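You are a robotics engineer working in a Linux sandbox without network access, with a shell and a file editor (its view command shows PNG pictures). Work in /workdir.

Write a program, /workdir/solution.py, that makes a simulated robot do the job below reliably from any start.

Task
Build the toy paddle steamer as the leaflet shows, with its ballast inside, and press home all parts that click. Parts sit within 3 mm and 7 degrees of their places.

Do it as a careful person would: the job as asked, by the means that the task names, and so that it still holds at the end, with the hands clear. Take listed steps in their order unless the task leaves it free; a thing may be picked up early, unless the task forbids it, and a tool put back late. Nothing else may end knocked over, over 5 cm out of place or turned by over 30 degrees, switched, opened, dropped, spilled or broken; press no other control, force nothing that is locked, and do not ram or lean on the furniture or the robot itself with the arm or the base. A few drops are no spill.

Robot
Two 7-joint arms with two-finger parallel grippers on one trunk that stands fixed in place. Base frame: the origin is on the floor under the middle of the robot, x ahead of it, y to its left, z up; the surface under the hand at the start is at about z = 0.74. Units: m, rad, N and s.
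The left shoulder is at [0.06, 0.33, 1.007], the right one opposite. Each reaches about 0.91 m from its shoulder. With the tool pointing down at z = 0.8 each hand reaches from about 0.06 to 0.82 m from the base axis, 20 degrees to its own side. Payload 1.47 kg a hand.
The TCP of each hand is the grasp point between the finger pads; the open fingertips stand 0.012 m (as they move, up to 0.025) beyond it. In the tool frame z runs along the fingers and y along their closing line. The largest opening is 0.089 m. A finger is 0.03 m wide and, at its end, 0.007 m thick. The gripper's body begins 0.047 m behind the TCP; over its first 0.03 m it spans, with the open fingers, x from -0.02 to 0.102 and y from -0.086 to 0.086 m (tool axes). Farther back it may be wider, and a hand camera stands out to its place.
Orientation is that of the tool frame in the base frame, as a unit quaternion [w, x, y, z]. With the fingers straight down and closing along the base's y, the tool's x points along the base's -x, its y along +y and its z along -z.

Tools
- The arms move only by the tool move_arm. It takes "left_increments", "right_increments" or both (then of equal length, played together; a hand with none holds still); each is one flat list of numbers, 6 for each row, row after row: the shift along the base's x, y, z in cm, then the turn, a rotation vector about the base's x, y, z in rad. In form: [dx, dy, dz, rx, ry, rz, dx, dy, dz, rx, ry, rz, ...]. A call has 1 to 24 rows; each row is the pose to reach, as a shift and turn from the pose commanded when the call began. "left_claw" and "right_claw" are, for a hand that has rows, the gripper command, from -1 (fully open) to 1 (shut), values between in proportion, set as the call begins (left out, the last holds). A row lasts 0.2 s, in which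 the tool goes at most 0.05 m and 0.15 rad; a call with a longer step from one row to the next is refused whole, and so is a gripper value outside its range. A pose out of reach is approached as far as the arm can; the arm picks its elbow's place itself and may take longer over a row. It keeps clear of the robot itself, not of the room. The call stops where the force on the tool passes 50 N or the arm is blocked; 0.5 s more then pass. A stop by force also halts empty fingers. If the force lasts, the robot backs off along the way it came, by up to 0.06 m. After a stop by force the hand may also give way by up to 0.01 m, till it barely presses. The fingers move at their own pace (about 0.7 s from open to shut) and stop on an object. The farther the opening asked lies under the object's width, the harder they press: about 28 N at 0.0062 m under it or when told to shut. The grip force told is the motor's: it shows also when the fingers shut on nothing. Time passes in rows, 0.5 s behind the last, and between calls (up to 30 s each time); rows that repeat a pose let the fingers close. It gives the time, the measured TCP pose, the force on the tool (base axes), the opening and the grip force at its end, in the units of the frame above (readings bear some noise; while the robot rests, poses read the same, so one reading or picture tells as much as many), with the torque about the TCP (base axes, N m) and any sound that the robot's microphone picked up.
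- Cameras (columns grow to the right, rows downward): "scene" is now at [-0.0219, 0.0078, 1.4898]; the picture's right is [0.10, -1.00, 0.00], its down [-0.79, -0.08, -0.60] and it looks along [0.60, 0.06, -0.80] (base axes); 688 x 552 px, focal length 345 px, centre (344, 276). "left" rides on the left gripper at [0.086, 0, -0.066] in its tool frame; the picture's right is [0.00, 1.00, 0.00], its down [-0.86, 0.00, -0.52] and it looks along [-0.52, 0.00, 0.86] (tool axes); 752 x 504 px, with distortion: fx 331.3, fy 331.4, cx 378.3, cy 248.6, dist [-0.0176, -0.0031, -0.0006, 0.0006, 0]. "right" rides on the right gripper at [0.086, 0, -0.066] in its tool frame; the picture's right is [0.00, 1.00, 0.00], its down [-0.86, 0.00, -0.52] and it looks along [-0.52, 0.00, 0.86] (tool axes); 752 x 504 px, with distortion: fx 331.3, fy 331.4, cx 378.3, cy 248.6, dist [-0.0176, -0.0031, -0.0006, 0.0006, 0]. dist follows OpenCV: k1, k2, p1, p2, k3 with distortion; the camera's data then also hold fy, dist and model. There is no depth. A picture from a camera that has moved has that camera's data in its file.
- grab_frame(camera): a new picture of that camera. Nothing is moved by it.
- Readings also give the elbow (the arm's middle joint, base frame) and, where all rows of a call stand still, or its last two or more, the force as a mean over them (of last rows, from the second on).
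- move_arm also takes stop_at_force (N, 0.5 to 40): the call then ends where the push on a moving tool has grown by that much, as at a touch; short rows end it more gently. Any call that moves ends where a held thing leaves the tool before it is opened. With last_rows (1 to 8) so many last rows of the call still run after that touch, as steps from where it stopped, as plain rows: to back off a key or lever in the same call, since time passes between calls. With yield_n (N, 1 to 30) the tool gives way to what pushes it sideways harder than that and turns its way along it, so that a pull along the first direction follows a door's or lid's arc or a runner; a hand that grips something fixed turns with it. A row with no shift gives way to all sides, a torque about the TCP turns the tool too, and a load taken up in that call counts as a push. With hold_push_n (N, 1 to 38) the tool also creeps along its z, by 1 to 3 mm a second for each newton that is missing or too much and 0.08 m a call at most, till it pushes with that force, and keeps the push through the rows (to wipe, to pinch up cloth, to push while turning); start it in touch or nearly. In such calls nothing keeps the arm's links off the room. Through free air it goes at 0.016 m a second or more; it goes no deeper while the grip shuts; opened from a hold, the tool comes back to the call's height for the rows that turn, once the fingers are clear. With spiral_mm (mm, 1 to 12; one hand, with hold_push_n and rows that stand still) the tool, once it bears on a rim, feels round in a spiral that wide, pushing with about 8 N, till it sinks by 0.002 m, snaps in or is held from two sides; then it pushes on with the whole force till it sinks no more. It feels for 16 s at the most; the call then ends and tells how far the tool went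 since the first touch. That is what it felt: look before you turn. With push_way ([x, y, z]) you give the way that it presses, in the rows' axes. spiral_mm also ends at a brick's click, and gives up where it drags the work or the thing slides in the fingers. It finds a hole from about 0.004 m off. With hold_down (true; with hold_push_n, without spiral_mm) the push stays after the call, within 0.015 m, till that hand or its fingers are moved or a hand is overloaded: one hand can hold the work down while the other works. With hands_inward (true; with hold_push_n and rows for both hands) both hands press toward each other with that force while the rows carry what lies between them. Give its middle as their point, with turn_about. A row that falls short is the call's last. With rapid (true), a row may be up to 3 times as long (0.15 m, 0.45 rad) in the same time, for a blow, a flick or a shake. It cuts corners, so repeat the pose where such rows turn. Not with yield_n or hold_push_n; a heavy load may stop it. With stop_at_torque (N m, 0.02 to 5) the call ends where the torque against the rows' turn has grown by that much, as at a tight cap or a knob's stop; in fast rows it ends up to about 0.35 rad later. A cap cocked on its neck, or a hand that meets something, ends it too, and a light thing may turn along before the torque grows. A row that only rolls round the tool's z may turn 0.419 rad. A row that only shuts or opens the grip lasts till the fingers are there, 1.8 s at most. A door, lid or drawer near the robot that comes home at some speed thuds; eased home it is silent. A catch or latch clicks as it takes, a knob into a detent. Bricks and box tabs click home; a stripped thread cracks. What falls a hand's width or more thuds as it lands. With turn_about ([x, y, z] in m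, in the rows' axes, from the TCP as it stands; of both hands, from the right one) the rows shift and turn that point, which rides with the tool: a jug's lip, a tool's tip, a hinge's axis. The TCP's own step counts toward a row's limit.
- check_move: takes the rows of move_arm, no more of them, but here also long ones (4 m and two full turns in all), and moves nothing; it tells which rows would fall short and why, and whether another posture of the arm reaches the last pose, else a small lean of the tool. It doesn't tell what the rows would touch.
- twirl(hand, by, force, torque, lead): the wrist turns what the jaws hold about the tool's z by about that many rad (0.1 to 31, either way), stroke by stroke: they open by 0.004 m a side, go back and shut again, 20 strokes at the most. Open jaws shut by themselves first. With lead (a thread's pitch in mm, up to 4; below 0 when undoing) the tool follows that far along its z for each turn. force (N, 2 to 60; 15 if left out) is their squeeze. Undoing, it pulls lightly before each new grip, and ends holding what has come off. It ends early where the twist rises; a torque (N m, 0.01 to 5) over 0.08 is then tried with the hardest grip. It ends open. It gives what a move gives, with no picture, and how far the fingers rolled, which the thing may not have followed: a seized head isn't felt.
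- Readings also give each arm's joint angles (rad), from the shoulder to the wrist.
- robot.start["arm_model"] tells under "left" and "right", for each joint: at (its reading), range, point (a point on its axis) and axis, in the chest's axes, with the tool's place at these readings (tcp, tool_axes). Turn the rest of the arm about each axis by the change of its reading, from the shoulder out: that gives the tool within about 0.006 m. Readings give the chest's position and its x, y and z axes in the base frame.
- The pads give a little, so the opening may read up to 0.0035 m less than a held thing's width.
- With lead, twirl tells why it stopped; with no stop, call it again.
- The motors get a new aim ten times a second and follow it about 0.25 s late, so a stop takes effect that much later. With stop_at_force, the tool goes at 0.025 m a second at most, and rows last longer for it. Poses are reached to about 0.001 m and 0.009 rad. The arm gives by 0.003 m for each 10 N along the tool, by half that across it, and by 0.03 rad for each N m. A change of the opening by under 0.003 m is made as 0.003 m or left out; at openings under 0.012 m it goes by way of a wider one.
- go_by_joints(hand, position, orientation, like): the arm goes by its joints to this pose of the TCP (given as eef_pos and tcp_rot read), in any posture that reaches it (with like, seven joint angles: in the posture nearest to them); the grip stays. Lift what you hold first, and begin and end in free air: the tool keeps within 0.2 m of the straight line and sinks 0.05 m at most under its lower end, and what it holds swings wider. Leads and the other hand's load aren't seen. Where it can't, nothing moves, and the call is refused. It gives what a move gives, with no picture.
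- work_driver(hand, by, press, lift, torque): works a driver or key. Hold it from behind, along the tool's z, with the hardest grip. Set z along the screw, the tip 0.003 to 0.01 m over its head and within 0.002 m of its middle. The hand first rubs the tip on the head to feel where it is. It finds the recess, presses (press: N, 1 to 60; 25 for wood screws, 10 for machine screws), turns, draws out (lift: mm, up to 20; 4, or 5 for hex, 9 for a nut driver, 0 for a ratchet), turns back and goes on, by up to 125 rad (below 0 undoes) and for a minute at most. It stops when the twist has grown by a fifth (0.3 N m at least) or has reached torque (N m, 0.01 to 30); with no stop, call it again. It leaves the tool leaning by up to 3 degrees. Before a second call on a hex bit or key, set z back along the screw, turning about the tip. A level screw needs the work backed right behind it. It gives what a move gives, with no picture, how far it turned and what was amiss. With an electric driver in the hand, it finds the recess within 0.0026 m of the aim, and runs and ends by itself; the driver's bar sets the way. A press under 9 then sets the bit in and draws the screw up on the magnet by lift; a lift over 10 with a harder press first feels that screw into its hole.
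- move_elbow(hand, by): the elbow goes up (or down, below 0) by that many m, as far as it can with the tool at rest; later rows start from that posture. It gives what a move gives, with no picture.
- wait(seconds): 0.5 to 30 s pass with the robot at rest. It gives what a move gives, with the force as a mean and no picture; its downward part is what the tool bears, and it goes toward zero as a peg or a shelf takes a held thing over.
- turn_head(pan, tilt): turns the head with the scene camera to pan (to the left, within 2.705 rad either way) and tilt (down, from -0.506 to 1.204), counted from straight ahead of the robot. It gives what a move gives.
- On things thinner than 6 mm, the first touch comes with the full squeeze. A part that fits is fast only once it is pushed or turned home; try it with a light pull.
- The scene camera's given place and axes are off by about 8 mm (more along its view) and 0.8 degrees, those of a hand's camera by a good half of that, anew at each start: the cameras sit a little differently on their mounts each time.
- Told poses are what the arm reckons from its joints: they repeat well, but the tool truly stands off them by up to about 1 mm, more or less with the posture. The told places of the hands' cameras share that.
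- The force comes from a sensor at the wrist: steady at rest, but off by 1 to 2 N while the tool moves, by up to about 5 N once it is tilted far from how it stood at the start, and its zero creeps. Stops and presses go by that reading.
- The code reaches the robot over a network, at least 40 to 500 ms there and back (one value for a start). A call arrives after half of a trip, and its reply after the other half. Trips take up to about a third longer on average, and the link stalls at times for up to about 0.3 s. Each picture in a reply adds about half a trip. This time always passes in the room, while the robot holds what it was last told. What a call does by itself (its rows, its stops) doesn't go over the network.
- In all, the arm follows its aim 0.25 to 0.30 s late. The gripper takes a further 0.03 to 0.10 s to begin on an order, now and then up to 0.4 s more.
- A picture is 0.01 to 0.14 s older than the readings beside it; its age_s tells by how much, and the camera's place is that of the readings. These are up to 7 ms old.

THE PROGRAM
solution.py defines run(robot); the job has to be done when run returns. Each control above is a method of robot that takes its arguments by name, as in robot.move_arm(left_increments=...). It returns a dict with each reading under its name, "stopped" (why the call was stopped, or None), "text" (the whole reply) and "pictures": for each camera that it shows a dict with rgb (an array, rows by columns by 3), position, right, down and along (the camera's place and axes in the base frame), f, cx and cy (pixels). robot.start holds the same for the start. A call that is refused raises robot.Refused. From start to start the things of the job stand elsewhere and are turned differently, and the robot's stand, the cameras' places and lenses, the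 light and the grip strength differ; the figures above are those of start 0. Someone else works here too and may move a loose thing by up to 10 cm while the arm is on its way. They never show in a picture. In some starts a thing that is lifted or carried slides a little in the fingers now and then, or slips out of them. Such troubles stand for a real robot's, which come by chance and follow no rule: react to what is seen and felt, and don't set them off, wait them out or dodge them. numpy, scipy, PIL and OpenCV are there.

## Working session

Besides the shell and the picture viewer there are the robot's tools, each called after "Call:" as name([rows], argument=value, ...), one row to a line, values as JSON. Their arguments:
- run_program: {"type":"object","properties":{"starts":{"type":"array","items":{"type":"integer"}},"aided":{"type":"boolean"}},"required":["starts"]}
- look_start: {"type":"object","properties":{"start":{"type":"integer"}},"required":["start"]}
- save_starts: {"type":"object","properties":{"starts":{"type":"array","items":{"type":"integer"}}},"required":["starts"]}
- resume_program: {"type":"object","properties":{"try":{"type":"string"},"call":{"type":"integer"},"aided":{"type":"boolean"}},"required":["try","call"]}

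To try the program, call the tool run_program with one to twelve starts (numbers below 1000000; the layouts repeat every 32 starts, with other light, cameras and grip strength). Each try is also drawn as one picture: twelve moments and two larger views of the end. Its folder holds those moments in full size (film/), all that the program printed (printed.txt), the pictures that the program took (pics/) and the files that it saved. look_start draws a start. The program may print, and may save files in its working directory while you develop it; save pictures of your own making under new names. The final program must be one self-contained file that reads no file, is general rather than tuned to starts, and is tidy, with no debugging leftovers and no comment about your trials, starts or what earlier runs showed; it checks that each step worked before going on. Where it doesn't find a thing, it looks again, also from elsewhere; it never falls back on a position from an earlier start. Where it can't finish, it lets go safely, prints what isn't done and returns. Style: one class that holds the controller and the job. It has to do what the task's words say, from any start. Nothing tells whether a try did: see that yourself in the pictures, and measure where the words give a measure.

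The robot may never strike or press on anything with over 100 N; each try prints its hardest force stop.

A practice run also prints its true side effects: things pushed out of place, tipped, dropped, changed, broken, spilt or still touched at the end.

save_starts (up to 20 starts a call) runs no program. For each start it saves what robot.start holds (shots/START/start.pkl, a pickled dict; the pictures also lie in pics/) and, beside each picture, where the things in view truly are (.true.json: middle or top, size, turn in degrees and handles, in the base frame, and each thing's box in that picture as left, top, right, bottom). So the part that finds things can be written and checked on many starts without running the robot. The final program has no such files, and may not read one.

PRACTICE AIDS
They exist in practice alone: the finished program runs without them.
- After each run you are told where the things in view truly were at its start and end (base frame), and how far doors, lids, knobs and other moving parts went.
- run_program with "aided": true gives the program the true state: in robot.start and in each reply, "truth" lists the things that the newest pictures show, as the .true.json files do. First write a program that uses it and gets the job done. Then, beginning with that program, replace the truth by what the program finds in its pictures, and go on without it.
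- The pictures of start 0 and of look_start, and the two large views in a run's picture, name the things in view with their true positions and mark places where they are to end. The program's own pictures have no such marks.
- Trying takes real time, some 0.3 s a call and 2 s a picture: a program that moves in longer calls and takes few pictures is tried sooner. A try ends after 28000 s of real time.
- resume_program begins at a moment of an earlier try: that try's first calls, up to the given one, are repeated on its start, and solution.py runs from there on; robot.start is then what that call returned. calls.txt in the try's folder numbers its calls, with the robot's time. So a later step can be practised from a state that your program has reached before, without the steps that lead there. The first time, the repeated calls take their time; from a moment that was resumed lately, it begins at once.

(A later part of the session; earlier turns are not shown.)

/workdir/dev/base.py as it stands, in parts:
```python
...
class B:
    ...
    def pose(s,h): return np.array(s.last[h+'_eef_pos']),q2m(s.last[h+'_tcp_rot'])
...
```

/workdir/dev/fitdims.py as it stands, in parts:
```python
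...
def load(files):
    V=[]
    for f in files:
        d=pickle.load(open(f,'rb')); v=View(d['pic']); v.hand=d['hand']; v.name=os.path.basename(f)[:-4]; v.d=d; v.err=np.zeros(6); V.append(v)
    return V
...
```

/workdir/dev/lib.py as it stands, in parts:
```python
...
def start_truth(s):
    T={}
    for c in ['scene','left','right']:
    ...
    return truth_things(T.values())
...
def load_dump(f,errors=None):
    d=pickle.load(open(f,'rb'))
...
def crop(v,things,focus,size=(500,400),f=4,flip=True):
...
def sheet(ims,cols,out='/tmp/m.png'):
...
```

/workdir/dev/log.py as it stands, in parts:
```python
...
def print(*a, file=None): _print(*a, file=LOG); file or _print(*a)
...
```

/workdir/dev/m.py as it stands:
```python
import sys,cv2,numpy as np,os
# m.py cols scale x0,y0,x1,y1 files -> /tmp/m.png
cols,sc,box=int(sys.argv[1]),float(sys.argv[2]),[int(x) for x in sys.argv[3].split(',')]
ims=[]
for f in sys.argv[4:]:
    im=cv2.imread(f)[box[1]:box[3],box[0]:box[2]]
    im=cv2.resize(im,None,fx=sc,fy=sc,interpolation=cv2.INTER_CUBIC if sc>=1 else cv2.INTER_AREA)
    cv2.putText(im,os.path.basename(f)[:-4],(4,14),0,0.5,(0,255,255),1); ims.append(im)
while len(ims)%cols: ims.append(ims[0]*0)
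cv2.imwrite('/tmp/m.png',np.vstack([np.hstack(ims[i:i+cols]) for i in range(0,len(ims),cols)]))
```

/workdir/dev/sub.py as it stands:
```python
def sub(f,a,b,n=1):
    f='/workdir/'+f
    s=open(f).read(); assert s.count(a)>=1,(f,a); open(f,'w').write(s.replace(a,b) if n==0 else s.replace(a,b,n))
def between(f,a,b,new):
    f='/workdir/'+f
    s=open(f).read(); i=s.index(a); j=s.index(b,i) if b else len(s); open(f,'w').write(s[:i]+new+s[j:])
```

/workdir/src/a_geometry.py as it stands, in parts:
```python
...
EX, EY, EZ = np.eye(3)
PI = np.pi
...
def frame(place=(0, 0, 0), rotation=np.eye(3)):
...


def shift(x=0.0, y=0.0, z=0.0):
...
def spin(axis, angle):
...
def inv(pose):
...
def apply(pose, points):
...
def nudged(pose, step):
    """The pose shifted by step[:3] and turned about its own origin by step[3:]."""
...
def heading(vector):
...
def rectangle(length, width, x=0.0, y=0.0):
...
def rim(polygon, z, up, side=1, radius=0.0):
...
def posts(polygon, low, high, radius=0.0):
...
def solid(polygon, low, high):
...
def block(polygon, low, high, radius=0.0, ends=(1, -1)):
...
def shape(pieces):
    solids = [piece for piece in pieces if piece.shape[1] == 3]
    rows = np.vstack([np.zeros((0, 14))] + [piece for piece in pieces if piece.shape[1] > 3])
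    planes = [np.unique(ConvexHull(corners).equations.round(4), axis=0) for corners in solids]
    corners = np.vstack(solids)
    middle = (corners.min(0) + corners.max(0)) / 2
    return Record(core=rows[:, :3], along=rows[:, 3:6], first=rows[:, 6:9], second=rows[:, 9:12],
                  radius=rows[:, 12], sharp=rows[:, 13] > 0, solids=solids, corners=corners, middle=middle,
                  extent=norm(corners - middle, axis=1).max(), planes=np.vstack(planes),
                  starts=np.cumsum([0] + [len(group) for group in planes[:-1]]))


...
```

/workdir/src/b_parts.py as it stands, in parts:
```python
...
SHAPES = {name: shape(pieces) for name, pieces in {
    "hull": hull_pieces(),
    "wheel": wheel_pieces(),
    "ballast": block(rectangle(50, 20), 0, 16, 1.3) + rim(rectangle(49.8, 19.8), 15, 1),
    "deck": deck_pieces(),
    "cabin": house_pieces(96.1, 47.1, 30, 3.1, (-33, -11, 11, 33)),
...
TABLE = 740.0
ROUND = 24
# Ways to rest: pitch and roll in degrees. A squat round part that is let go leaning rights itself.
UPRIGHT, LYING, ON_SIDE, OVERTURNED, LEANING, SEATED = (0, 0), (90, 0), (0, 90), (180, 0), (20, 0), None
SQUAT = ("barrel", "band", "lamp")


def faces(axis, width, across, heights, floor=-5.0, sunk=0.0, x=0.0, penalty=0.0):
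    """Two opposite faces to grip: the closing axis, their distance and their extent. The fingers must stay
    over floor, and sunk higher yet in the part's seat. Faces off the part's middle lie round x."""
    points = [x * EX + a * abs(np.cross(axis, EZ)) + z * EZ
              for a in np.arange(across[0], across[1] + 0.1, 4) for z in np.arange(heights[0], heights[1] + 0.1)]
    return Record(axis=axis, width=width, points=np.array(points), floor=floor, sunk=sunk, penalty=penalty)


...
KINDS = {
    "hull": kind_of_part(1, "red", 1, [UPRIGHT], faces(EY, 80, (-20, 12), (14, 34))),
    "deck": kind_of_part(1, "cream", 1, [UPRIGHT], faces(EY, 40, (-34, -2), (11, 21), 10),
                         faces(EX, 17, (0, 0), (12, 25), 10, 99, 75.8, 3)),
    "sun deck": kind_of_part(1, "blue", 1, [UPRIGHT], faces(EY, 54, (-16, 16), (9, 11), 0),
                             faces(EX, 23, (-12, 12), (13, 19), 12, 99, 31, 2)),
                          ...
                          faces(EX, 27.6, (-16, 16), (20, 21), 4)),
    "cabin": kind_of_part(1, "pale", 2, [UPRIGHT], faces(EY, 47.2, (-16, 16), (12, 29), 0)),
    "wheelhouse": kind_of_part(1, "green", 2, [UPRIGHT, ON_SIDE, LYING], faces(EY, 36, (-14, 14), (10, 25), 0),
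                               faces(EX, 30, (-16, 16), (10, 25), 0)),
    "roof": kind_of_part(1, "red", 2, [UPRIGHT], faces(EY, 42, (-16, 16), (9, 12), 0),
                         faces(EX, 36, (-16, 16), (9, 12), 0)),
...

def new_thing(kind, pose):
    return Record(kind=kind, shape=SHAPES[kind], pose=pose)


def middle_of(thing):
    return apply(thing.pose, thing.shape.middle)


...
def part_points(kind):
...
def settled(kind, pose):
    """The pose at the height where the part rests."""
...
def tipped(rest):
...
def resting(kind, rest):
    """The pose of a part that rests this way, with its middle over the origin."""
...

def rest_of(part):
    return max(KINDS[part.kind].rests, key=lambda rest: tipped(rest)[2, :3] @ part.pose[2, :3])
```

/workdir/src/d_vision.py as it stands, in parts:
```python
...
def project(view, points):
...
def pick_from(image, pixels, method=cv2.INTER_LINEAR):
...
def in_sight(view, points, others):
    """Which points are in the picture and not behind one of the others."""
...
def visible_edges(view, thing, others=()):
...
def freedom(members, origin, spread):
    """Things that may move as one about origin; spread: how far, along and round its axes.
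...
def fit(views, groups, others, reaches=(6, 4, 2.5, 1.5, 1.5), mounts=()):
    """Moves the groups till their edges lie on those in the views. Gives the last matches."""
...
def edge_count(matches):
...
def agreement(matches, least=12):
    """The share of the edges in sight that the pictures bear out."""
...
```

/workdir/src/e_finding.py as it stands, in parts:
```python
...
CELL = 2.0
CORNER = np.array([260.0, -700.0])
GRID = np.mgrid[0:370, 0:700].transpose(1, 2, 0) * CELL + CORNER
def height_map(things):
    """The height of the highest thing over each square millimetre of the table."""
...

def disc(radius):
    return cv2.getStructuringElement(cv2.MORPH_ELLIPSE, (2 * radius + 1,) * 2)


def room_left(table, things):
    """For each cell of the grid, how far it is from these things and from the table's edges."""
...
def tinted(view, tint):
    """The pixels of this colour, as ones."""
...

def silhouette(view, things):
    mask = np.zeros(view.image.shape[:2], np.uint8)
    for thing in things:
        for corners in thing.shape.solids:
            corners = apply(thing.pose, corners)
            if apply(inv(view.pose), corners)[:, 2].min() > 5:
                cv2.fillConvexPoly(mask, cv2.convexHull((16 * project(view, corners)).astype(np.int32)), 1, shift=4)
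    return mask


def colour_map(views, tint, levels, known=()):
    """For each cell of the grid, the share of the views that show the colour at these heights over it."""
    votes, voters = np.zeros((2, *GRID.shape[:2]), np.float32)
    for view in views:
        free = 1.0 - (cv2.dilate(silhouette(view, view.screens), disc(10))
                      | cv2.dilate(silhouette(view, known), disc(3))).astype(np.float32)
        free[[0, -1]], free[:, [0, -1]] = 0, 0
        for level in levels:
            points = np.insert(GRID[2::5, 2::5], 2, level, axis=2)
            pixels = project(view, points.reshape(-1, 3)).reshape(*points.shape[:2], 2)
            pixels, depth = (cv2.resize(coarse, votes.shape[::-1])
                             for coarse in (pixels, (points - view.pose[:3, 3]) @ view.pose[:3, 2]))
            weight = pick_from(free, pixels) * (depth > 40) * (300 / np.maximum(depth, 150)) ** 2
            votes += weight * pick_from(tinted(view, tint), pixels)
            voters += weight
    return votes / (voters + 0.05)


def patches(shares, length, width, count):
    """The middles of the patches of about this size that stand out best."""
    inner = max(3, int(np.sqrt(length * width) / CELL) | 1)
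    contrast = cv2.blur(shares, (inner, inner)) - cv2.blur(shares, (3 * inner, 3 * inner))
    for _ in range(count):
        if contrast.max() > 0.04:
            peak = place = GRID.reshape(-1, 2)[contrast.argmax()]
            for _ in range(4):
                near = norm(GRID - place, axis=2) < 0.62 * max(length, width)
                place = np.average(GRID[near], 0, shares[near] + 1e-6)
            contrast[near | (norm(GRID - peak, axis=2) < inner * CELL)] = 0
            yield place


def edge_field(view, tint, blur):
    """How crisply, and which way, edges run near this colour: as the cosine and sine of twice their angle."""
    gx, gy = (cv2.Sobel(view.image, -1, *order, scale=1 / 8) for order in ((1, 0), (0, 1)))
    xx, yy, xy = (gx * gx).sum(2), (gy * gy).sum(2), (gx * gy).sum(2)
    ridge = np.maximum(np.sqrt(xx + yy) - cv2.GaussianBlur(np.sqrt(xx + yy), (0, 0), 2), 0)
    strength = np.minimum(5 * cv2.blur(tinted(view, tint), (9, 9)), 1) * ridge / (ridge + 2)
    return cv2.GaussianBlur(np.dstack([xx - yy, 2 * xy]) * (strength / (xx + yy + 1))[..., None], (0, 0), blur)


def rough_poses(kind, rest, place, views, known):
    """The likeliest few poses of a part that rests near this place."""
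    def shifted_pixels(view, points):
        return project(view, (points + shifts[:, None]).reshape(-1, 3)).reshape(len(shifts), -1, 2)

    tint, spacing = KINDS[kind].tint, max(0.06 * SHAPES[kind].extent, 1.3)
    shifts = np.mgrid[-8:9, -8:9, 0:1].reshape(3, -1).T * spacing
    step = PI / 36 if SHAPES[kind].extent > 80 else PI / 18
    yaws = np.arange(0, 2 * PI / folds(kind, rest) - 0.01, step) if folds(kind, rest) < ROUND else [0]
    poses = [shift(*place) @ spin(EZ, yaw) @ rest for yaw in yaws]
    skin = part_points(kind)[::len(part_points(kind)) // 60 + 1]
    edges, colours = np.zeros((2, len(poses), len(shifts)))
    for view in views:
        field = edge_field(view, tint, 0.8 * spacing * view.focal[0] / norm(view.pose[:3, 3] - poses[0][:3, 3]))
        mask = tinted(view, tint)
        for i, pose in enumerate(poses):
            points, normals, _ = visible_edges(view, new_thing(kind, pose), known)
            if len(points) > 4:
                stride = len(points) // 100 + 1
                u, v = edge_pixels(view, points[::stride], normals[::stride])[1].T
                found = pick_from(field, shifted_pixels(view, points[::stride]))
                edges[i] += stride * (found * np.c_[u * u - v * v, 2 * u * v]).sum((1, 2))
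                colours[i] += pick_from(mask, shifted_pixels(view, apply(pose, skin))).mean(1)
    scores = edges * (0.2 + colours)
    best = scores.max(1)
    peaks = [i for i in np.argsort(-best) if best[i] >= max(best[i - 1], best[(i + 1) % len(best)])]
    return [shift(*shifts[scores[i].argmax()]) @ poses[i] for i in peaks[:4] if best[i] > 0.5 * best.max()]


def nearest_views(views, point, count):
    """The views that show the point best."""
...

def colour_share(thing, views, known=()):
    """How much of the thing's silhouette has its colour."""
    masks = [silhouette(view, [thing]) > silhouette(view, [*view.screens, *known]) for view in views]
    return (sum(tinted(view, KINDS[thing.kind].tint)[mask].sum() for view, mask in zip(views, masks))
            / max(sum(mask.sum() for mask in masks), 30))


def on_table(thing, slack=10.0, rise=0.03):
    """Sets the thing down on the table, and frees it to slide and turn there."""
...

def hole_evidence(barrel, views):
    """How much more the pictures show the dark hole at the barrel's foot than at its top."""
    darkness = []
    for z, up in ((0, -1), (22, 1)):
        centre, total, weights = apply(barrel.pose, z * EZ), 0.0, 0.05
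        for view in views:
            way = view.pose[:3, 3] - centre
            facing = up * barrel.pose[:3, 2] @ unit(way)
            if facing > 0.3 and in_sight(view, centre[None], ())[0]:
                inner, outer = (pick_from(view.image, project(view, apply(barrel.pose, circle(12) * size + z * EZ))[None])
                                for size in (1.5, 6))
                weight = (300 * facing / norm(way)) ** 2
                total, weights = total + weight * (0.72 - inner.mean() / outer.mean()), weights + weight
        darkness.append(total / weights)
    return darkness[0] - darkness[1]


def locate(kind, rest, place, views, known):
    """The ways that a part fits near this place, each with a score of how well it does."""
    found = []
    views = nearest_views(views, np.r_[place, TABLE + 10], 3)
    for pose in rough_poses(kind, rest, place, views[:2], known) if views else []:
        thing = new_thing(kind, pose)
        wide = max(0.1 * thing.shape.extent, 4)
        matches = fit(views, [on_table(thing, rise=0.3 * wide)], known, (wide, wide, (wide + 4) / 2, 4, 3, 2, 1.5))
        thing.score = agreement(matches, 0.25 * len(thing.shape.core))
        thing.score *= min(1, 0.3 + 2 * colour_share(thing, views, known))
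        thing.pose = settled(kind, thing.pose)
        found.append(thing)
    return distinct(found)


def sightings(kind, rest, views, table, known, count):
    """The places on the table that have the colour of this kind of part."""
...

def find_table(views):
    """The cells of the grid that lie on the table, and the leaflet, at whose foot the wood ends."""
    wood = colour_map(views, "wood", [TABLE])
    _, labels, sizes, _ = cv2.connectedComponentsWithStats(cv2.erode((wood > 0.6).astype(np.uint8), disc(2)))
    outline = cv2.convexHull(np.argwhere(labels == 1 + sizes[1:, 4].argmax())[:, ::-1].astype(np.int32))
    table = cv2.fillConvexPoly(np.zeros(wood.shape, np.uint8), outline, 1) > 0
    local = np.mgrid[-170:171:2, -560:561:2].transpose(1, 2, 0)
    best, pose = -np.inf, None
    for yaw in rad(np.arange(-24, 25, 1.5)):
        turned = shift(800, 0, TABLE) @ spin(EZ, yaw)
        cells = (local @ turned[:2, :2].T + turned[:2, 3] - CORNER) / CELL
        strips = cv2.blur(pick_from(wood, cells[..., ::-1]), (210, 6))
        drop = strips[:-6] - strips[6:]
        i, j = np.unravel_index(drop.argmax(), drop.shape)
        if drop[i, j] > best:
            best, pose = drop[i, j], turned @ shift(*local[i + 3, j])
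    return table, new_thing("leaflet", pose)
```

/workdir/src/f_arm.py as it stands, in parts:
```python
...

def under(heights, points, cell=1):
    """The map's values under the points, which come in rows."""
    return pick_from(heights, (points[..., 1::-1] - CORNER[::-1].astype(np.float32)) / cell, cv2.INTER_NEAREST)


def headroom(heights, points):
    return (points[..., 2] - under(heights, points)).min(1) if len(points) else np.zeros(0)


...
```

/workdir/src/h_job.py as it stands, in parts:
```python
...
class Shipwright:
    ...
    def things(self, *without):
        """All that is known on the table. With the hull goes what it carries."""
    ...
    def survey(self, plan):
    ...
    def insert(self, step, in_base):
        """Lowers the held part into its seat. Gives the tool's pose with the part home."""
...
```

```bash
cd /workdir; cat runs/00[89]*/log.txt | grep "^      \[" | sed 's/^ *\[[0-9]*\] //; s/[0-9.]\+/N/g; s/left\|right/H/g' | cut -c1-210 | sort | uniq -c | sort -rn | head -20; sed -n 3,14p runs/009_start1/log.txt | cut -c1-330; ls runs/009_start1/v00[5-9]*jpg; python dev/m.py 3 0.35 0,0,1504,1008 $(ls runs/009_start1/v00[5-8]*jpg | head -6)
```

```text
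     45 move_arm  snap
     18 move_arm stopped in row N (H hand): the held thing H the tool 
      9 spiral stopped in row N (H hand): it sank and bears again, or is held from two sides 
      5 move_arm stopped in row N (H hand): the force on the tool passed its limit at N N (the readings are from after the stop) 
      4 spiral: stopped in row N (H hand): it sank and bears again, or is held from two sides; the commanded pose is now the measured one
      4 move_arm stopped in row N (H hand): the arm was blocked (hand on something outside) 
      4 move_arm stopped in row N (H hand): the arm was blocked 
      4 move_arm REFUSED row N steps farther than a row can; nothing moved
      3 spiral stopped in row N (H hand): it sank and bears again, or is held from two sides snap
      3 move_arm stopped in row N (H hand): it sank and bears again, or is held from two sides; the commanded pose is now the measured one 
      1 spiral: head pan, tilt: [N, N]
      1 move_arm stopped in row N (H hand): the held thing H the tool; the commanded pose is now the measured one 
      1 move_arm stopped in row N (H hand): the held thing H the tool snap
      1 move_arm stopped in row N (H hand): it sank and bears again, or is held from two sides; the commanded pose is now the measured one snap
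  things deck:0.83 sun deck:0.81 wheel:0.68 cabin:0.85 wheelhouse:0.85 roof:0.76 ring:0.72 lamp:0.80 funnel:0.77 funnel:0.78 mast:0.77 ballast:0.74 band:0.82 band:0.66 barrel:0.78 barrel:0.69 missing {} hull [525.5  43.8] -97 reach [545.1]
== [51] ballast -> ballast right cost 2.5 w50 tilt 0/0 at [667.  -7.] clock 136.2 real 222
Setback: the ballast is not where it was.
  boat [-0.3 -0.5 -0.2  0.1 -0.1 -0.1] 0.83
  things deck:0.71 sun deck:0.00 wheel:0.00 cabin:0.45 wheelhouse:0.68 roof:0.83 ring:0.45 lamp:0.87 funnel:0.00 funnel:0.84 mast:0.00 band:0.00 band:0.83 barrel:0.74 barrel:0.87 ballast:0.63 missing {} hull [525.1  43.3] -97 reach [544.4]
== [65] ballast -> (0, 0) left cost 9.3 w50 tilt 30/60 at [316. 145.] clock 178.2 real 263
Setback: the ballast is not where it was.
  boat [ 0.9  1.2  0.5 -0.   0.   0.2] 0.94
  boat [-0.4 -0.5 -0.3  0.   0.  -0. ] 0.86
  things deck:0.83 sun deck:0.80 wheel:0.72 cabin:0.88 wheelhouse:0.82 roof:0.73 ring:0.73 lamp:0.75 funnel:0.77 funnel:0.83 mast:0.80 band:0.83 band:0.76 barrel:0.61 barrel:0.67 ballast:0.83 missing {} hull [525.5  43.9] -97 reach [545.2]
== [115] ballast -> ballast right cost 3.9 w50 tilt 10/10 at [727. -47.] clock 285.4 real 359
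  picked [ 0.  -0.8 -0.1] score 0.83 open 0.0 [ 0.2  1.1 -0.3  1.   0.8]
runs/009_start1/v0051_survey.jpg
runs/009_start1/v0056_ERR_pick.jpg
runs/009_start1/v0062_recover.jpg
runs/009_start1/v0065_recover.jpg
runs/009_start1/v0070_ERR_pick.jpg
runs/009_start1/v0076_recover.jpg
runs/009_start1/v0079_recover.jpg
runs/009_start1/v0083_recover.jpg
runs/009_start1/v0086_recover.jpg
runs/009_start1/v0090_recover.jpg
runs/009_start1/v0092_recover.jpg
runs/009_start1/v0094_recover.jpg
runs/009_start1/v0096_recover.jpg
runs/009_start1/v0098_recover.jpg
```

View /tmp/m.png

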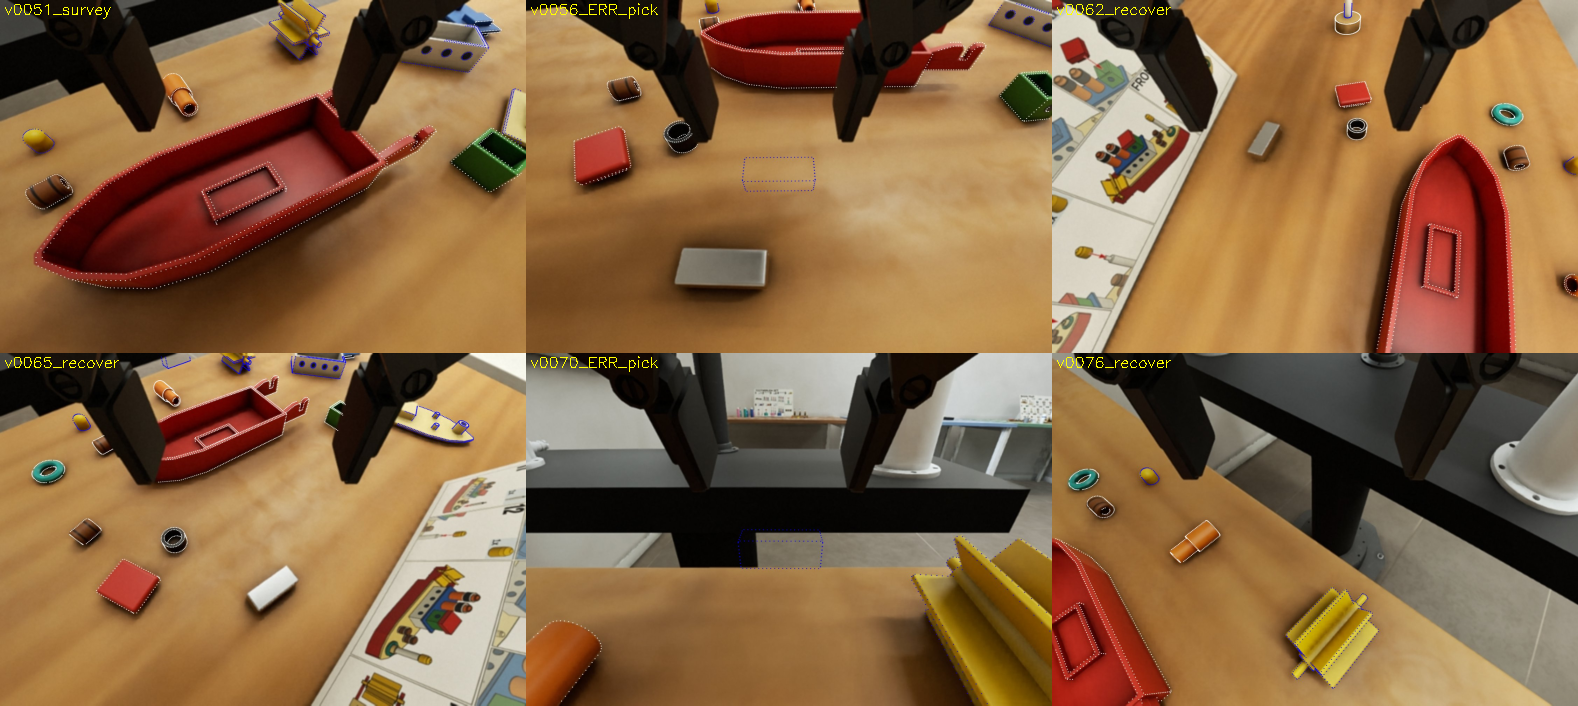

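```bash
cd /workdir; cat > /tmp/a.py <<'E'
exec(open('/workdir/dev/lib.py').read())
S=pickle.load(open('runs/009_start1/state0051.pkl','rb'))
V=[load_dump(f'runs/009_start1/v00{n}_recover.pkl') for n in (62,65)]
known=[t for t in V[0].things if t.kind!='ballast']
kind='ballast'
for rest in KINDS[kind].rests:
    for place in sightings(kind,resting(kind,rest),V,S['table'],known,10):
        F=locate(kind,resting(kind,rest),place,V,known)
        print(rest,place,[(middle_of(t).round(),round(t.score,2),round(colour_share(t,V,known),2)) for t in F])
t=[t for t in load_dump('runs/009_start1/v0098_recover.pkl').things if t.kind==kind][0]
print(middle_of(t),[colour_share(t,[v],known) for v in V],[v.colours[tuple(project(v,middle_of(t)[None]+(0,0,8))[0][::-1].astype(int))] for v in V])
print(agreement(fit(V,[on_table(t)],known)))
sheet([crop(v,[t],middle_of(t),(400,300),4) for v in V],2)
E
python /tmp/a.py
```

```text
(0, 0) [727.02 -47.36] [(array([727., -47., 748.]), np.float32(0.6), np.float64(0.74))]
(0, 0) [814.13 681.48] [(array([809., 666., 748.]), np.float64(0.14), np.float64(0.22)), (array([826., 678., 748.]), np.float32(0.07), np.float64(0.39))]
(0, 0) [786.88 681.46] [(array([797., 666., 748.]), np.float64(0.14), np.float64(0.22)), (array([777., 666., 748.]), np.float64(0.14), np.float64(0.22)), (array([809., 678., 748.]), np.float32(0.08), np.float64(0.39))]
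(0, 0) [338.55 103.31] [(array([327., 102., 748.]), np.float32(0.2), np.float64(0.66))]
(0, 0) [ 337.8 -120.8] [(array([ 327., -122.,  748.]), np.float32(0.45), np.float64(0.56)), (array([ 343., -108.,  748.]), np.float32(0.28), np.float64(0.31))]
(0, 0) [339.92 164.18] [(array([340., 144., 748.]), np.float32(0.26), np.float64(0.43)), (array([325., 171., 748.]), np.float32(0.21), np.float64(0.55))]
(0, 0) [338.86 127.48] [(array([327., 127., 748.]), np.float32(0.12), np.float64(0.66))]
(0, 0) [727.02 -47.36] [(array([727., -47., 748.]), np.float32(0.6), np.float64(0.74))]
(0, 0) [ 334.02 -258.88] [(array([ 329., -262.,  748.]), np.float32(0.34), np.float64(0.43))]
(0, 0) [727.03 -47.46] [(array([727., -47., 748.]), np.float32(0.59), np.float64(0.74))]
(0, 90) [726.73 -47.24] [(array([724., -47., 750.]), np.float32(0.48), np.float64(0.75))]
(0, 90) [786.9  677.38] [(array([762., 709., 750.]), np.float32(0.63), np.float64(0.78)), (array([785., 712., 750.]), np.float32(0.33), np.float64(0.84)), (array([813., 704., 750.]), np.float32(0.29), np.float64(0.73))]
(0, 90) [812.86 677.42] [(array([800., 710., 750.]), np.float32(0.48), np.float64(0.81)), (array([818., 709., 750.]), np.float32(0.35), np.float64(0.78))]
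(0, 90) [340.75 102.51] [(array([333.,  96., 750.]), np.float32(0.43), np.float64(0.61))]
(0, 90) [ 339.98 -120.59] [(array([ 333., -123.,  750.]), np.float32(0.59), np.float64(0.52))]
(0, 90) [340.99 128.04] [(array([316., 122., 750.]), np.float32(0.49), np.float64(0.67)), (array([332., 120., 750.]), np.float32(0.32), np.float64(0.62))]
(0, 90) [341.95 157.42] [(array([316., 145., 750.]), np.float32(0.63), np.float64(0.78)), (array([352., 145., 750.]), np.float64(0.16), np.float64(0.26)), (array([337., 164., 750.]), np.float32(0.09), np.float64(0.47))]
(0, 90) [ 335.43 -259.86] [(array([ 338., -247.,  750.]), np.float64(0.25), np.float64(0.28))]
(0, 90) [ 335.02 -332.98] [(array([ 338., -326.,  750.]), np.float64(0.22), np.float64(0.35)), (array([ 319., -343.,  750.]), np.float32(0.07), np.float64(0.84))]
(0, 90) [726.73 -47.24] [(array([724., -47., 750.]), np.float32(0.48), np.float64(0.75))]
[726.91 -46.86 748.  ] [np.float64(0.5961209355390759), np.float64(0.8346645367412141)] [array([34.7 ,  0.17,  0.55], dtype=float32), array([37.02,  0.13,  0.91], dtype=float32)]
0.58582646
```

```bash
cd /workdir; cat > /tmp/a.py <<'E'
exec(open('/workdir/dev/lib.py').read())
V=[]
for f in sorted(glob.glob('runs/00[89]_start*/v*pick_ballast.pkl')):
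    v=load_dump(f); V.append((v,[t for t in v.things if t.kind=='ballast'][0]))
t=[t for t in load_dump('runs/009_start1/v0098_recover.pkl').things if t.kind=='ballast'][0]
V+=[(load_dump(f'runs/009_start1/v00{n}_recover.pkl'),t) for n in (62,65)]
for s in (0,2,3,4,5):
    for f in sorted(glob.glob(f'runs/009_start{s}/v*survey.pkl')):
        v=load_dump(f); t=[t for t in v.things if t.kind=='ballast'][0]
        if in_sight(v,middle_of(t)[None],v.things[:0])[0] and norm(middle_of(t)-v.pose[:3,3])<380: V.append((v,t))
print(len(V))
for name,P in dict(old=block(rectangle(50, 20), 0, 16, 1.3) + rim(rectangle(49.8, 19.8), 15, 1),plain=block(rectangle(50,20),0,16,1.29),r08=block(rectangle(50,20),0,16,.8),
    small=block(rectangle(49.5,19.5),0,16,1.2), low=block(rectangle(50, 20), 0, 16, 1.3) + rim(rectangle(49.8, 19.8), 15.5, 1),nopost=solid(rectangle(49.4,19.4),0,16)+posts(rectangle(50,20),0,16,1.3)+rim(rectangle(50,20),16,1,1,1.29)+rim(rectangle(50,20),0,-1,1,1.3)).items():
    S=shape(P); A=[]; ims=[]
    for v,t in V:
        u=Record(kind='ballast',shape=S,pose=t.pose)
        A.append(agreement(fit([v],[on_table(u,3,.5)],[o for o in v.things if o.kind!='ballast'],(4,2.5,1.5,1.5))))
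        ims.append(crop(v,[u],middle_of(u),(400,300),3 if len(A)<11 else 6))
    print(name,np.mean(A[:10]).round(2),np.round(A[10:12],2),np.mean(A[12:]).round(2),np.min(A[12:]).round(2))
    if name=='old': sheet(ims[6:14],4)
E
python /tmp/a.py
```

```text
39
old 0.83 [0.74 0.57] 0.77 0.57
plain 0.76 [0.69 0.46] 0.76 0.51
r08 0.65 [0.68 0.36] 0.7 0.55
small 0.75 [0.61 0.55] 0.76 0.47
low 0.84 [0.8  0.55] 0.81 0.6
nopost 0.76 [0.74 0.48] 0.78 0.53
```

View /tmp/m.png

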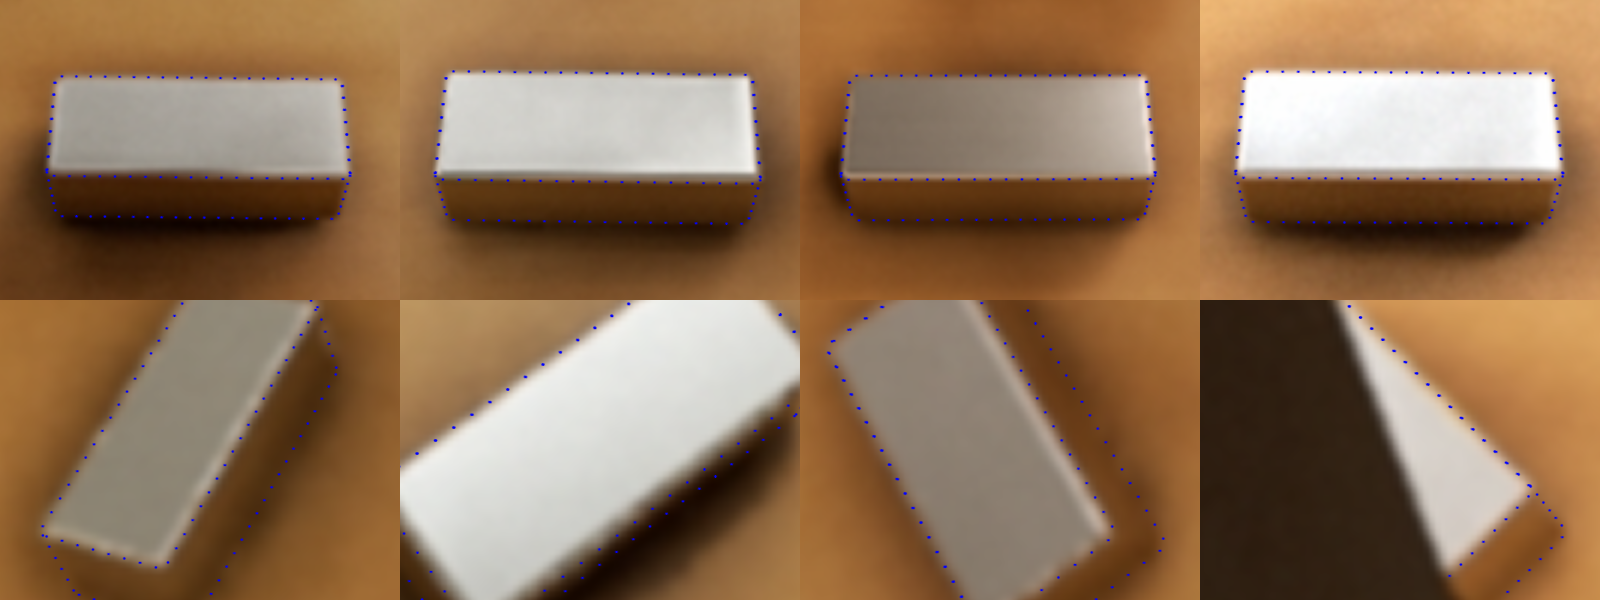

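```bash
cd /workdir; cp -r src /tmp/src_before; python - <<'E'
exec(open('dev/sub.py').read())
sub('src/b_parts.py','rim(rectangle(49.8, 19.8), 15, 1)','rim(rectangle(49.8, 19.8), 15.5, 1)')
sub('src/a_geometry.py','''solids=solids, corners=corners, middle=middle,
                  extent=norm(corners - middle, axis=1).max(), planes=np.vstack(planes),''','''pieces=pieces, solids=solids, corners=corners,
                  middle=middle, extent=norm(corners - middle, axis=1).max(), planes=np.vstack(planes),''')
between('src/b_parts.py','# Ways to rest','def faces','''# Ways to rest: pitch and roll in degrees.
UPRIGHT, LYING, ON_SIDE, OVERTURNED, SEATED = (0, 0), (90, 0), (0, 90), (180, 0), None
# The slants from which a part falls upright when it is let go.
LEANS = {"barrel": [(20, 0)], "band": [(20, 0)], "lamp": [(20, 0)], "roof": [(55, 0)], "sun deck": [(55, 0), (-55, 0)]}


''')
sub('src/b_parts.py','"blue", 1, [UPRIGHT],','"blue", 1, [UPRIGHT, OVERTURNED],')
sub('src/b_parts.py','"pale", 2, [UPRIGHT], faces(EY, 47.2, (-16, 16), (12, 29), 0)),','"pale", 2, [UPRIGHT, OVERTURNED, ON_SIDE, LYING], faces(EY, 47.2, (-16, 16), (12, 29), 0)),')
sub('src/b_parts.py','''"green", 2, [UPRIGHT, ON_SIDE, LYING], faces(EY, 36, (-14, 14), (10, 25), 0),
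                               faces''','''"green", 2, [UPRIGHT, OVERTURNED, ON_SIDE, LYING],
                               faces(EY, 36, (-14, 14), (10, 25), 0), faces''')
sub('src/b_parts.py','"red", 2, [UPRIGHT],','"red", 2, [UPRIGHT, OVERTURNED],')
between('src/b_parts.py','def new_thing','def middle_of','''def new_thing(kind, pose, body=None, perched=False):
    """A thing in the room. One that is perched leans or lies on another, not flat on the table."""
    return Record(kind=kind, shape=body or SHAPES[kind], pose=pose, perched=perched)


''')
between('src/b_parts.py','def rest_of','','''def rest_of(part):
    """The way that the part rests: one of the usual ones, or else its own pitch and roll."""
    up = part.pose[2, :3]
    usual = max(KINDS[part.kind].rests, key=lambda rest: tipped(rest)[2, :3] @ up)
    if tipped(usual)[2, :3] @ up > 0.995:
        return usual
    if abs(up[1]) < 0.02:
        return round(np.degrees(np.arctan2(-up[0], up[2]))), 0
    return round(np.degrees(np.arcsin(-up[0]))), round(np.degrees(np.arctan2(up[1], up[2])))


def plainest(kind, pose):
    """Of the poses in which the part looks the same, the one that is nearest to a usual way to rest."""
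    if KINDS[kind].folds == ROUND:
        pose = pose @ spin(EZ, heading(-pose[2]))
    middle = shift(*SHAPES[kind].middle)
    turns = [spin(EZ, PI * k) for k in range(2 if KINDS[kind].folds == 2 else 1)]
    if kind == "wheel":
        turns = [spin(EY, PI * k / 3) for k in range(6)]
    if kind in ("ballast", "band", "ring"):
        turns += [turn @ spin(EY, PI) for turn in turns]
    ups = np.array([tipped(rest)[2, :3] for rest in KINDS[kind].rests])
    return max((pose @ middle @ turn @ inv(middle) for turn in turns), key=lambda pose: (ups @ pose[2, :3]).max())
''')

between('src/e_finding.py','def silhouette','def colour_map','''def silhouette(view, things, marked=()):
    """Ones where the view shows these things, and twos where it shows the marked ones."""
    mask = np.zeros(view.image.shape[:2], np.uint8)
    solids = [(apply(thing.pose, corners), value) for value, group in ((1, things), (2, marked))
              for thing in group for corners in thing.shape.solids]
    for corners, value in sorted(solids, key=lambda solid: solid[0][:, 2].max()):
        if apply(inv(view.pose), corners)[:, 2].min() > 5:
            cv2.fillConvexPoly(mask, cv2.convexHull((16 * project(view, corners)).astype(np.int32)), value, shift=4)
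    return mask


def clues(view, tint, known):
    """Where the view would tell of a new thing of this colour: fully, or less where known things of other
    colours may stand before it."""
    alike = [thing for thing in known if thing.kind not in KINDS or KINDS[thing.kind].tint == tint]
    mask = silhouette(view, [thing for thing in known if not any(thing is other for other in alike)], alike)
    telling = np.where(mask > 0, 0.3 + 0.7 * tinted(view, tint), 1).astype(np.float32)
    telling[cv2.dilate(silhouette(view, view.screens), disc(10)) | cv2.dilate(mask // 2, disc(3)) > 0] = 0
    telling[[0, -1]], telling[:, [0, -1]] = 0, 0
    return telling


''')
between('src/e_finding.py','def colour_map','def patches','''def colour_maps(views, tint, levels, known=()):
    """For each of these heights over each cell of the grid, the share of the views that show the colour there."""
    votes, voters = np.zeros((2, len(levels), *GRID.shape[:2]), np.float32)
    for view in views:
        telling, coloured = clues(view, tint, known), tinted(view, tint)
        for i, level in enumerate(levels):
            points = np.insert(GRID[2::5, 2::5], 2, level, axis=2)
            pixels = project(view, points.reshape(-1, 3)).reshape(*points.shape[:2], 2)
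            pixels, depth = (cv2.resize(coarse, GRID.shape[1::-1])
                             for coarse in (pixels, (points - view.pose[:3, 3]) @ view.pose[:3, 2]))
            weight = pick_from(telling, pixels) * (depth > 40) * (300 / np.maximum(depth, 150)) ** 2
            votes[i] += weight * pick_from(coloured, pixels)
            voters[i] += weight
    return votes / (voters + 0.15)


''')
between('src/e_finding.py','def patches','def edge_field','''def patches(shares, length, width, count):
    """The middles of the patches of about this size that stand out best, each with its contrast."""
    inner = max(3, int(np.sqrt(length * width) / CELL) | 1)
    contrast = cv2.blur(shares, (inner, inner)) - cv2.blur(shares, (3 * inner, 3 * inner))
    for _ in range(count):
        if (height := contrast.max()) > 0.04:
            peak = place = GRID.reshape(-1, 2)[contrast.argmax()]
            for _ in range(4):
                near = norm(GRID - place, axis=2) < 0.62 * max(length, width)
                place = np.average(GRID[near], 0, shares[near] + 1e-6)
            contrast[near | (norm(GRID - peak, axis=2) < inner * CELL)] = 0
            yield place, height


''')
sub('src/e_finding.py','def rough_poses(kind, rest, place, views, known):','def rough_poses(kind, rest, place, views, known, body):')
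sub('src/e_finding.py','visible_edges(view, new_thing(kind, pose), known)','visible_edges(view, new_thing(kind, pose, body), known)')
between('src/e_finding.py','def colour_share','def hole_evidence','''def colour_share(thing, views, known):
    """How much of the thing has its colour in the views."""
    skin, others = apply(thing.pose, part_points(thing.kind)), [other for other in known if other is not thing]
    shown = [pick_from(tinted(view, KINDS[thing.kind].tint), project(view, skin)[None])[0][in_sight(view, skin, others)]
             for view in views]
    return sum(colours.sum() for colours in shown) / max(sum(map(len, shown)), 5)


def rate(thing, matches, views, known, least=12):
    """Notes how well the views show the thing: as a score up to 1, and as the sum of what speaks for it."""
    thing.score = agreement(matches, least) * min(1, 0.3 + 2.5 * colour_share(thing, views, known))
    thing.evidence = (thing.score - 0.35) * max(edge_count(matches), least)


def play(thing, slack=10.0, rise=0.03):
    """Frees the thing to slide and turn on the table, or every way if it is perched."""
    thing.pose = thing.pose if thing.perched else settled(thing.kind, thing.pose)
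    spread = (slack, slack, slack, 0.03 * slack, 0.03 * slack, 0.3) if thing.perched else (slack, slack, rise, 0.001, 0.001, 0.3)
    return freedom([thing], frame(middle_of(thing)), spread)


''')
between('src/e_finding.py','def locate','def find_table','''def locate(kind, place, views, known, body=None):
    """The ways that a part fits on the table near this place."""
    found = []
    views = nearest_views(views, np.r_[place, TABLE + 10], 3)
    for rank, rest in enumerate(KINDS[kind].rests if views else []):
        for pose in rough_poses(kind, resting(kind, rest), place, views[:2], known, body):
            thing = new_thing(kind, pose, body)
            wide = max(0.1 * thing.shape.extent, 4)
            matches = fit(views, [play(thing, rise=0.3 * wide)], known, (wide, wide, (wide + 4) / 2, 4, 3, 2, 1.5))
            rate(thing, matches, views, known, 0.25 * len(thing.shape.core))
            thing.pose, thing.evidence = settled(kind, thing.pose), thing.evidence - 0.1 * abs(thing.evidence) * (rank > 0)
            found.append(thing)
    return distinct(found)


def find(kind, views, table, known, count, least=0.5, body=None):
    """Up to count parts of this kind on the table, other than the known ones."""
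    room, found = room_left(table, known), []
    span = np.ptp(apply(tipped(KINDS[kind].rests[0]), SHAPES[kind].corners), axis=0)
    shares = colour_maps(views, KINDS[kind].tint, TABLE + span[2] * np.array([0.35, 0.6, 0.85]), known).mean(0)
    for place, _ in patches(shares * (room > 8), *span[:2], 10):
        found += [thing for thing in locate(kind, place, views, known, body)
                  if under(room, middle_of(thing)[None, None], CELL) > 4]
        found = distinct(found)
        if sum(thing.score > 0.72 for thing in found) >= count:
            break
    return [thing for thing in found[:count] if thing.score > least]


def distinct(things):
    """For each place the thing that most speaks for; the best scoring first."""
    chosen = []
    for thing in sorted(things, key=lambda thing: -thing.evidence):
        if all(norm(middle_of(thing) - middle_of(other)) > 20 for other in chosen):
            chosen.append(thing)
    return sorted(chosen, key=lambda thing: -thing.score)


def glimpses(kind, views, table, known, count):
    """The points, on the table or on what stands there, that have the colour of this kind of part."""
    levels = TABLE + np.arange(8, 130, 12)
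    support = cv2.dilate(height_map(known)[::2, ::2], disc(round(0.5 * SHAPES[kind].extent)))
    inland = room_left(table, [thing for thing in known if thing.kind == "leaflet"]) > 12
    width, length = np.sort(np.ptp(SHAPES[kind].corners, axis=0))[1:]
    found = [(contrast, np.r_[place, level])
             for level, shares in zip(levels, colour_maps(views, KINDS[kind].tint, levels, known))
             for place, contrast in patches(shares ** 2 * (inland & (level < support + 30)), length, width, count)]
    chosen = []
    for _, point in sorted(found, key=lambda entry: -entry[0]):
        if all(norm((point - other)[:2]) > max(30, 0.5 * length) for other in chosen):
            chosen.append(point)
    return chosen[:count]


def locate_perched(kind, point, views, known):
    """The ways that a part fits near this point, however it is turned: first by its colour, then by its edges."""
    def cover(pose):
        total, corners = 0.0, apply(pose, body.corners)
        for view, gain in zip(views, gains):
            pixels, mask = (4 * project(view, corners)).astype(np.int32), np.zeros(gain.shape, np.uint8)
            for outline in np.split(pixels, ends):
                cv2.fillConvexPoly(mask, cv2.convexHull(outline), 1, shift=4)
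            total += cv2.sumElems(cv2.copyTo(gain, mask))[0]
        return total * (1 - np.sign(total) * 0.05 * max(0, TABLE - 2 - corners[:, 2].min()))

    def climb(pose, size):
        best = cover(pose @ to_middle)
        for share in np.geomspace(size, 0.25 * size, 130):
            trial = nudged(pose, share * random.normal(size=6) * (random.random(6) < 0.5) * np.repeat([body.extent / 2, 1], 3))
            if (value := cover(trial @ to_middle)) > best:
                best, pose = value, trial
        return best, pose

    body, tint, random = SHAPES[kind], KINDS[kind].tint, np.random.default_rng(0)
    to_middle, ends = shift(*-body.middle), np.cumsum([len(corners) for corners in body.solids])[:-1]
    gains = [cv2.resize(clues(view, tint, known) * (1.7 * tinted(view, tint) - 0.7), None, fx=0.25, fy=0.25,
                        interpolation=cv2.INTER_AREA) for view in views]
    turns = Rotation.random(600, random).as_matrix()
    point = climb(max((frame(point, turn) for turn in turns[:100]), key=lambda pose: cover(pose @ to_middle)), 0.6)[1][:3, 3]
    starts = sorted((frame(point, turn) for turn in turns), key=lambda pose: -cover(pose @ to_middle))[:24]
    peaks = sorted((climb(pose, 0.3) for pose in starts), key=lambda entry: -entry[0])[:8]
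    found = []
    for (_, pose), flip in product(peaks, (np.eye(4), spin(EX, PI), spin(EY, PI), spin(EZ, PI))):
        thing = new_thing(kind, climb(pose @ flip, 0.12)[1] @ to_middle, perched=True)
        rate(thing, fit(views, [play(thing)], known, (9, 7, 5, 4, 3, 2, 1.5)), views, known, 0.25 * len(body.core))
        thing.pose, thing.evidence = plainest(kind, thing.pose), 0.8 * thing.evidence
        found.append(thing)
    return distinct(found)


''')
sub('src/e_finding.py','wood = colour_map(views, "wood", [TABLE])','wood = colour_maps(views, "wood", [TABLE])[0]')
# move 'under' ahead
between('src/f_arm.py','def under(','def headroom','')
sub('src/e_finding.py','def disc(radius):','''def under(heights, points, cell=1):
    """The map's values under the points, which come in rows."""
    return pick_from(heights, (points[..., 1::-1] - CORNER[::-1].astype(np.float32)) / cell, cv2.INTER_NEAREST)


def disc(radius):''')
sub('src/h_job.py','on_table(','play(',0)
E
cat dev/t_stock.py; ls runs/008_start7/v01[23]*pkl
```

```text
__name__='x'; exec(open('/workdir/dev/t_fit.py').read())
def views_of(a):
    if a.isdigit(): return load_survey(int(a))[:2]
    return [load_dump(f,{h:np.zeros(10) for h in SIDES}) for f in sorted(glob.glob(a+'/v*survey.pkl'))[:12]],[]
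def snap(t): t.pose=shift(z=(744 if t.kind=='mast' else 740)-apply(t.pose,t.shape.corners)[:,2].min())@t.pose
for a in sys.argv[1:]:
    V,TH=views_of(a); t0=time.time()
    M=[freedom([v for v in V if v.hand==h],None,CAMERA_SPREAD) for h in SIDES]
    TB,L=find_table(V)
    hulls=sum((find("hull",[v],TB,[L],1) for v in sorted(V,key=lambda v:-tinted(v,'red').sum())[:4]),[]); print([round(float(h.score),2) for h in hulls]); T=distinct(hulls)[:1]
    def cal(reaches):
        for t in T: snap(t)
        ms=fit(V,[on_table(t,rise=0.03) for t in T],T,reaches,M)
        for t in T: t.score=agreement([m for m in ms if m.thing is t])
        print('  ',len(T),show(M[0].step),show(M[1].step),round(agreement(ms),3),round(time.time()-t0))
    print(a); cal((16,16,12,9,6,4,2.5))
    for r in range(2):
        for k,K in KINDS.items():
            n=K.count-sum(t.kind==k for t in T)
            if n: T+=find(k,V,TB,T+[L],n)
        cal((8,6,4,4,2.5,1.5)); cal((6,4,2.5,1.5,1.5))
    print('  ',[(t.kind,round(float(t.score),2)) for t in T], GRID[TB].min(0),GRID[TB].max(0))
runs/008_start7/v0126_recover.pkl
runs/008_start7/v0129_recover.pkl
runs/008_start7/v0134_recover.pkl
runs/008_start7/v0137_recover.pkl
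```

```bash
cd /workdir; cat > dev/t_stock.py <<'E'
exec(open('/workdir/dev/lib.py').read())
for a in sys.argv[1:]:
    V=[load_dump(f) for f in sorted(glob.glob(a+'/v*survey.pkl'))[:12]]; t0=time.time()
    s=int(a.split('start')[1]); TH=start_truth(s) if os.path.exists(f'shots/{s}') else []
    TB,L=find_table(V); T=[L]; out=[]
    for k,K in KINDS.items():
        F=find(k,V,TB,T,K.count); T+=F
        for t in F:
            c=[u for u in TH if u.kind==k]; u=min(c,key=lambda u:norm(middle_of(u)-middle_of(t))) if c else None
            bad=u is not None and norm(middle_of(u)-middle_of(t))>4
            out.append(f"{k[:6]}:{t.score:.2f}"+(f"{rest_of(t)}" if rest_of(t)!=K.rests[0] else '')+(' BAD' if bad else '')+(f"[{hole_evidence(t,V)*np.sign(u.pose[:3,2]@t.pose[:3,2]):.2f}]" if k=='barrel' and u is not None else ''))
        if len(F)<K.count: out.append('MISSING '+k)
    print(a[5:],round(time.time()-t0),' '.join(out),flush=True)
E
(python dev/t_stock.py runs/009_start{0,1,2} > /tmp/o1 2>&1 & python dev/t_stock.py runs/009_start{3,4,5} runs/008_start7 > /tmp/o2 2>&1; wait); cat /tmp/o1 /tmp/o2
```

```text
009_start0 29 hull:0.85 deck:0.78 sun de:0.74 wheel:0.67 cabin:0.75 wheelh:0.81 roof:0.90 ring:0.75 lamp:0.74 funnel:0.83 funnel:0.69 mast:0.69 ballas:0.83 band:0.79 band:0.68 barrel:0.65[0.28] barrel:0.64[-0.06]
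009_start1 31 hull:0.90 deck:0.83 sun de:0.80 wheel:0.69 cabin:0.89 wheelh:0.82 roof:0.76 ring:0.82 lamp:0.77 funnel:0.89 funnel:0.77 mast:0.66 ballas:0.74 band:0.82 band:0.66 barrel:0.71[0.60] barrel:0.70[0.45]
009_start2 17 hull:0.85 deck:0.84 sun de:0.65 wheel:0.73 cabin:0.84 wheelh:0.77 roof:0.84 ring:0.81 lamp:0.95 funnel:0.84 funnel:0.80 mast:0.73 ballas:0.72 band:0.75 band:0.72 barrel:0.78[0.37] barrel:0.75[0.51]
009_start3 18 hull:0.87 deck:0.84 sun de:0.80 wheel:0.74 cabin:0.87 wheelh:0.84 roof:0.78 ring:0.83 lamp:0.93 funnel:0.80 funnel:0.76 mast:0.72 ballas:0.86 band:0.86 band:0.85 barrel:0.85[0.01] barrel:0.81[0.67]
009_start4 20 hull:0.82 deck:0.82 sun de:0.74 wheel:0.75 cabin:0.85 wheelh:0.87 roof:0.87 ring:0.80 lamp:0.74(90, 0) funnel:0.87 funnel:0.76 mast:0.74 ballas:0.80 band:0.83 band:0.81 barrel:0.79[0.55] barrel:0.72[-0.00]
009_start5 20 hull:0.79 deck:0.79 sun de:0.80 wheel:0.67 cabin:0.83 wheelh:0.86 roof:0.84 ring:0.84 lamp:0.96 funnel:0.93 funnel:0.84 mast:0.78 ballas:0.68 band:0.85 band:0.79 barrel:0.81[0.37] barrel:0.76[0.34]
008_start7 30 hull:0.92 deck:0.86 sun de:0.72 wheel:0.79 cabin:0.80 wheelh:0.80 roof:0.90 ring:0.79 lamp:0.80 funnel:0.74 funnel:0.70 mast:0.70 ballas:0.76 band:0.78 band:0.76 barrel:0.72[0.33] barrel:0.71[0.49]
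```

```bash
cd /workdir; cat > /tmp/a.py <<'E'
exec(open('/workdir/dev/lib.py').read())
V=[load_dump(f) for f in sorted(glob.glob('runs/009_start4/v*survey.pkl'))[:12]]
t=[t for t in V[0].things if t.kind=='lamp'][0]; known=[o for o in V[0].things if o is not t]
distinct=lambda L:L
F=locate('lamp',middle_of(t)[:2],V,known)
for u in F: print(rest_of(u),round(u.score,2),round(u.evidence),middle_of(u)-middle_of(t))
W=nearest_views(V,middle_of(t),3)
sheet([crop(v,[u],middle_of(t),(260,260),8) for u in (F[0],max(F[1:],key=lambda u:u.evidence)) for v in W],6)
E
python /tmp/a.py
```

```text
(0, 0) 0.36 1 [-5.49 -2.61  1.52]
(90, 0) 0.73 47 [ 0.71  0.26 -0.  ]
(90, 0) 0.36 1 [-9.55 -2.58 -0.  ]
(90, 0) 0.6 31 [ 0.62 -1.49 -0.  ]
(90, 0) 0.46 14 [-3.33  0.13 -0.  ]
```

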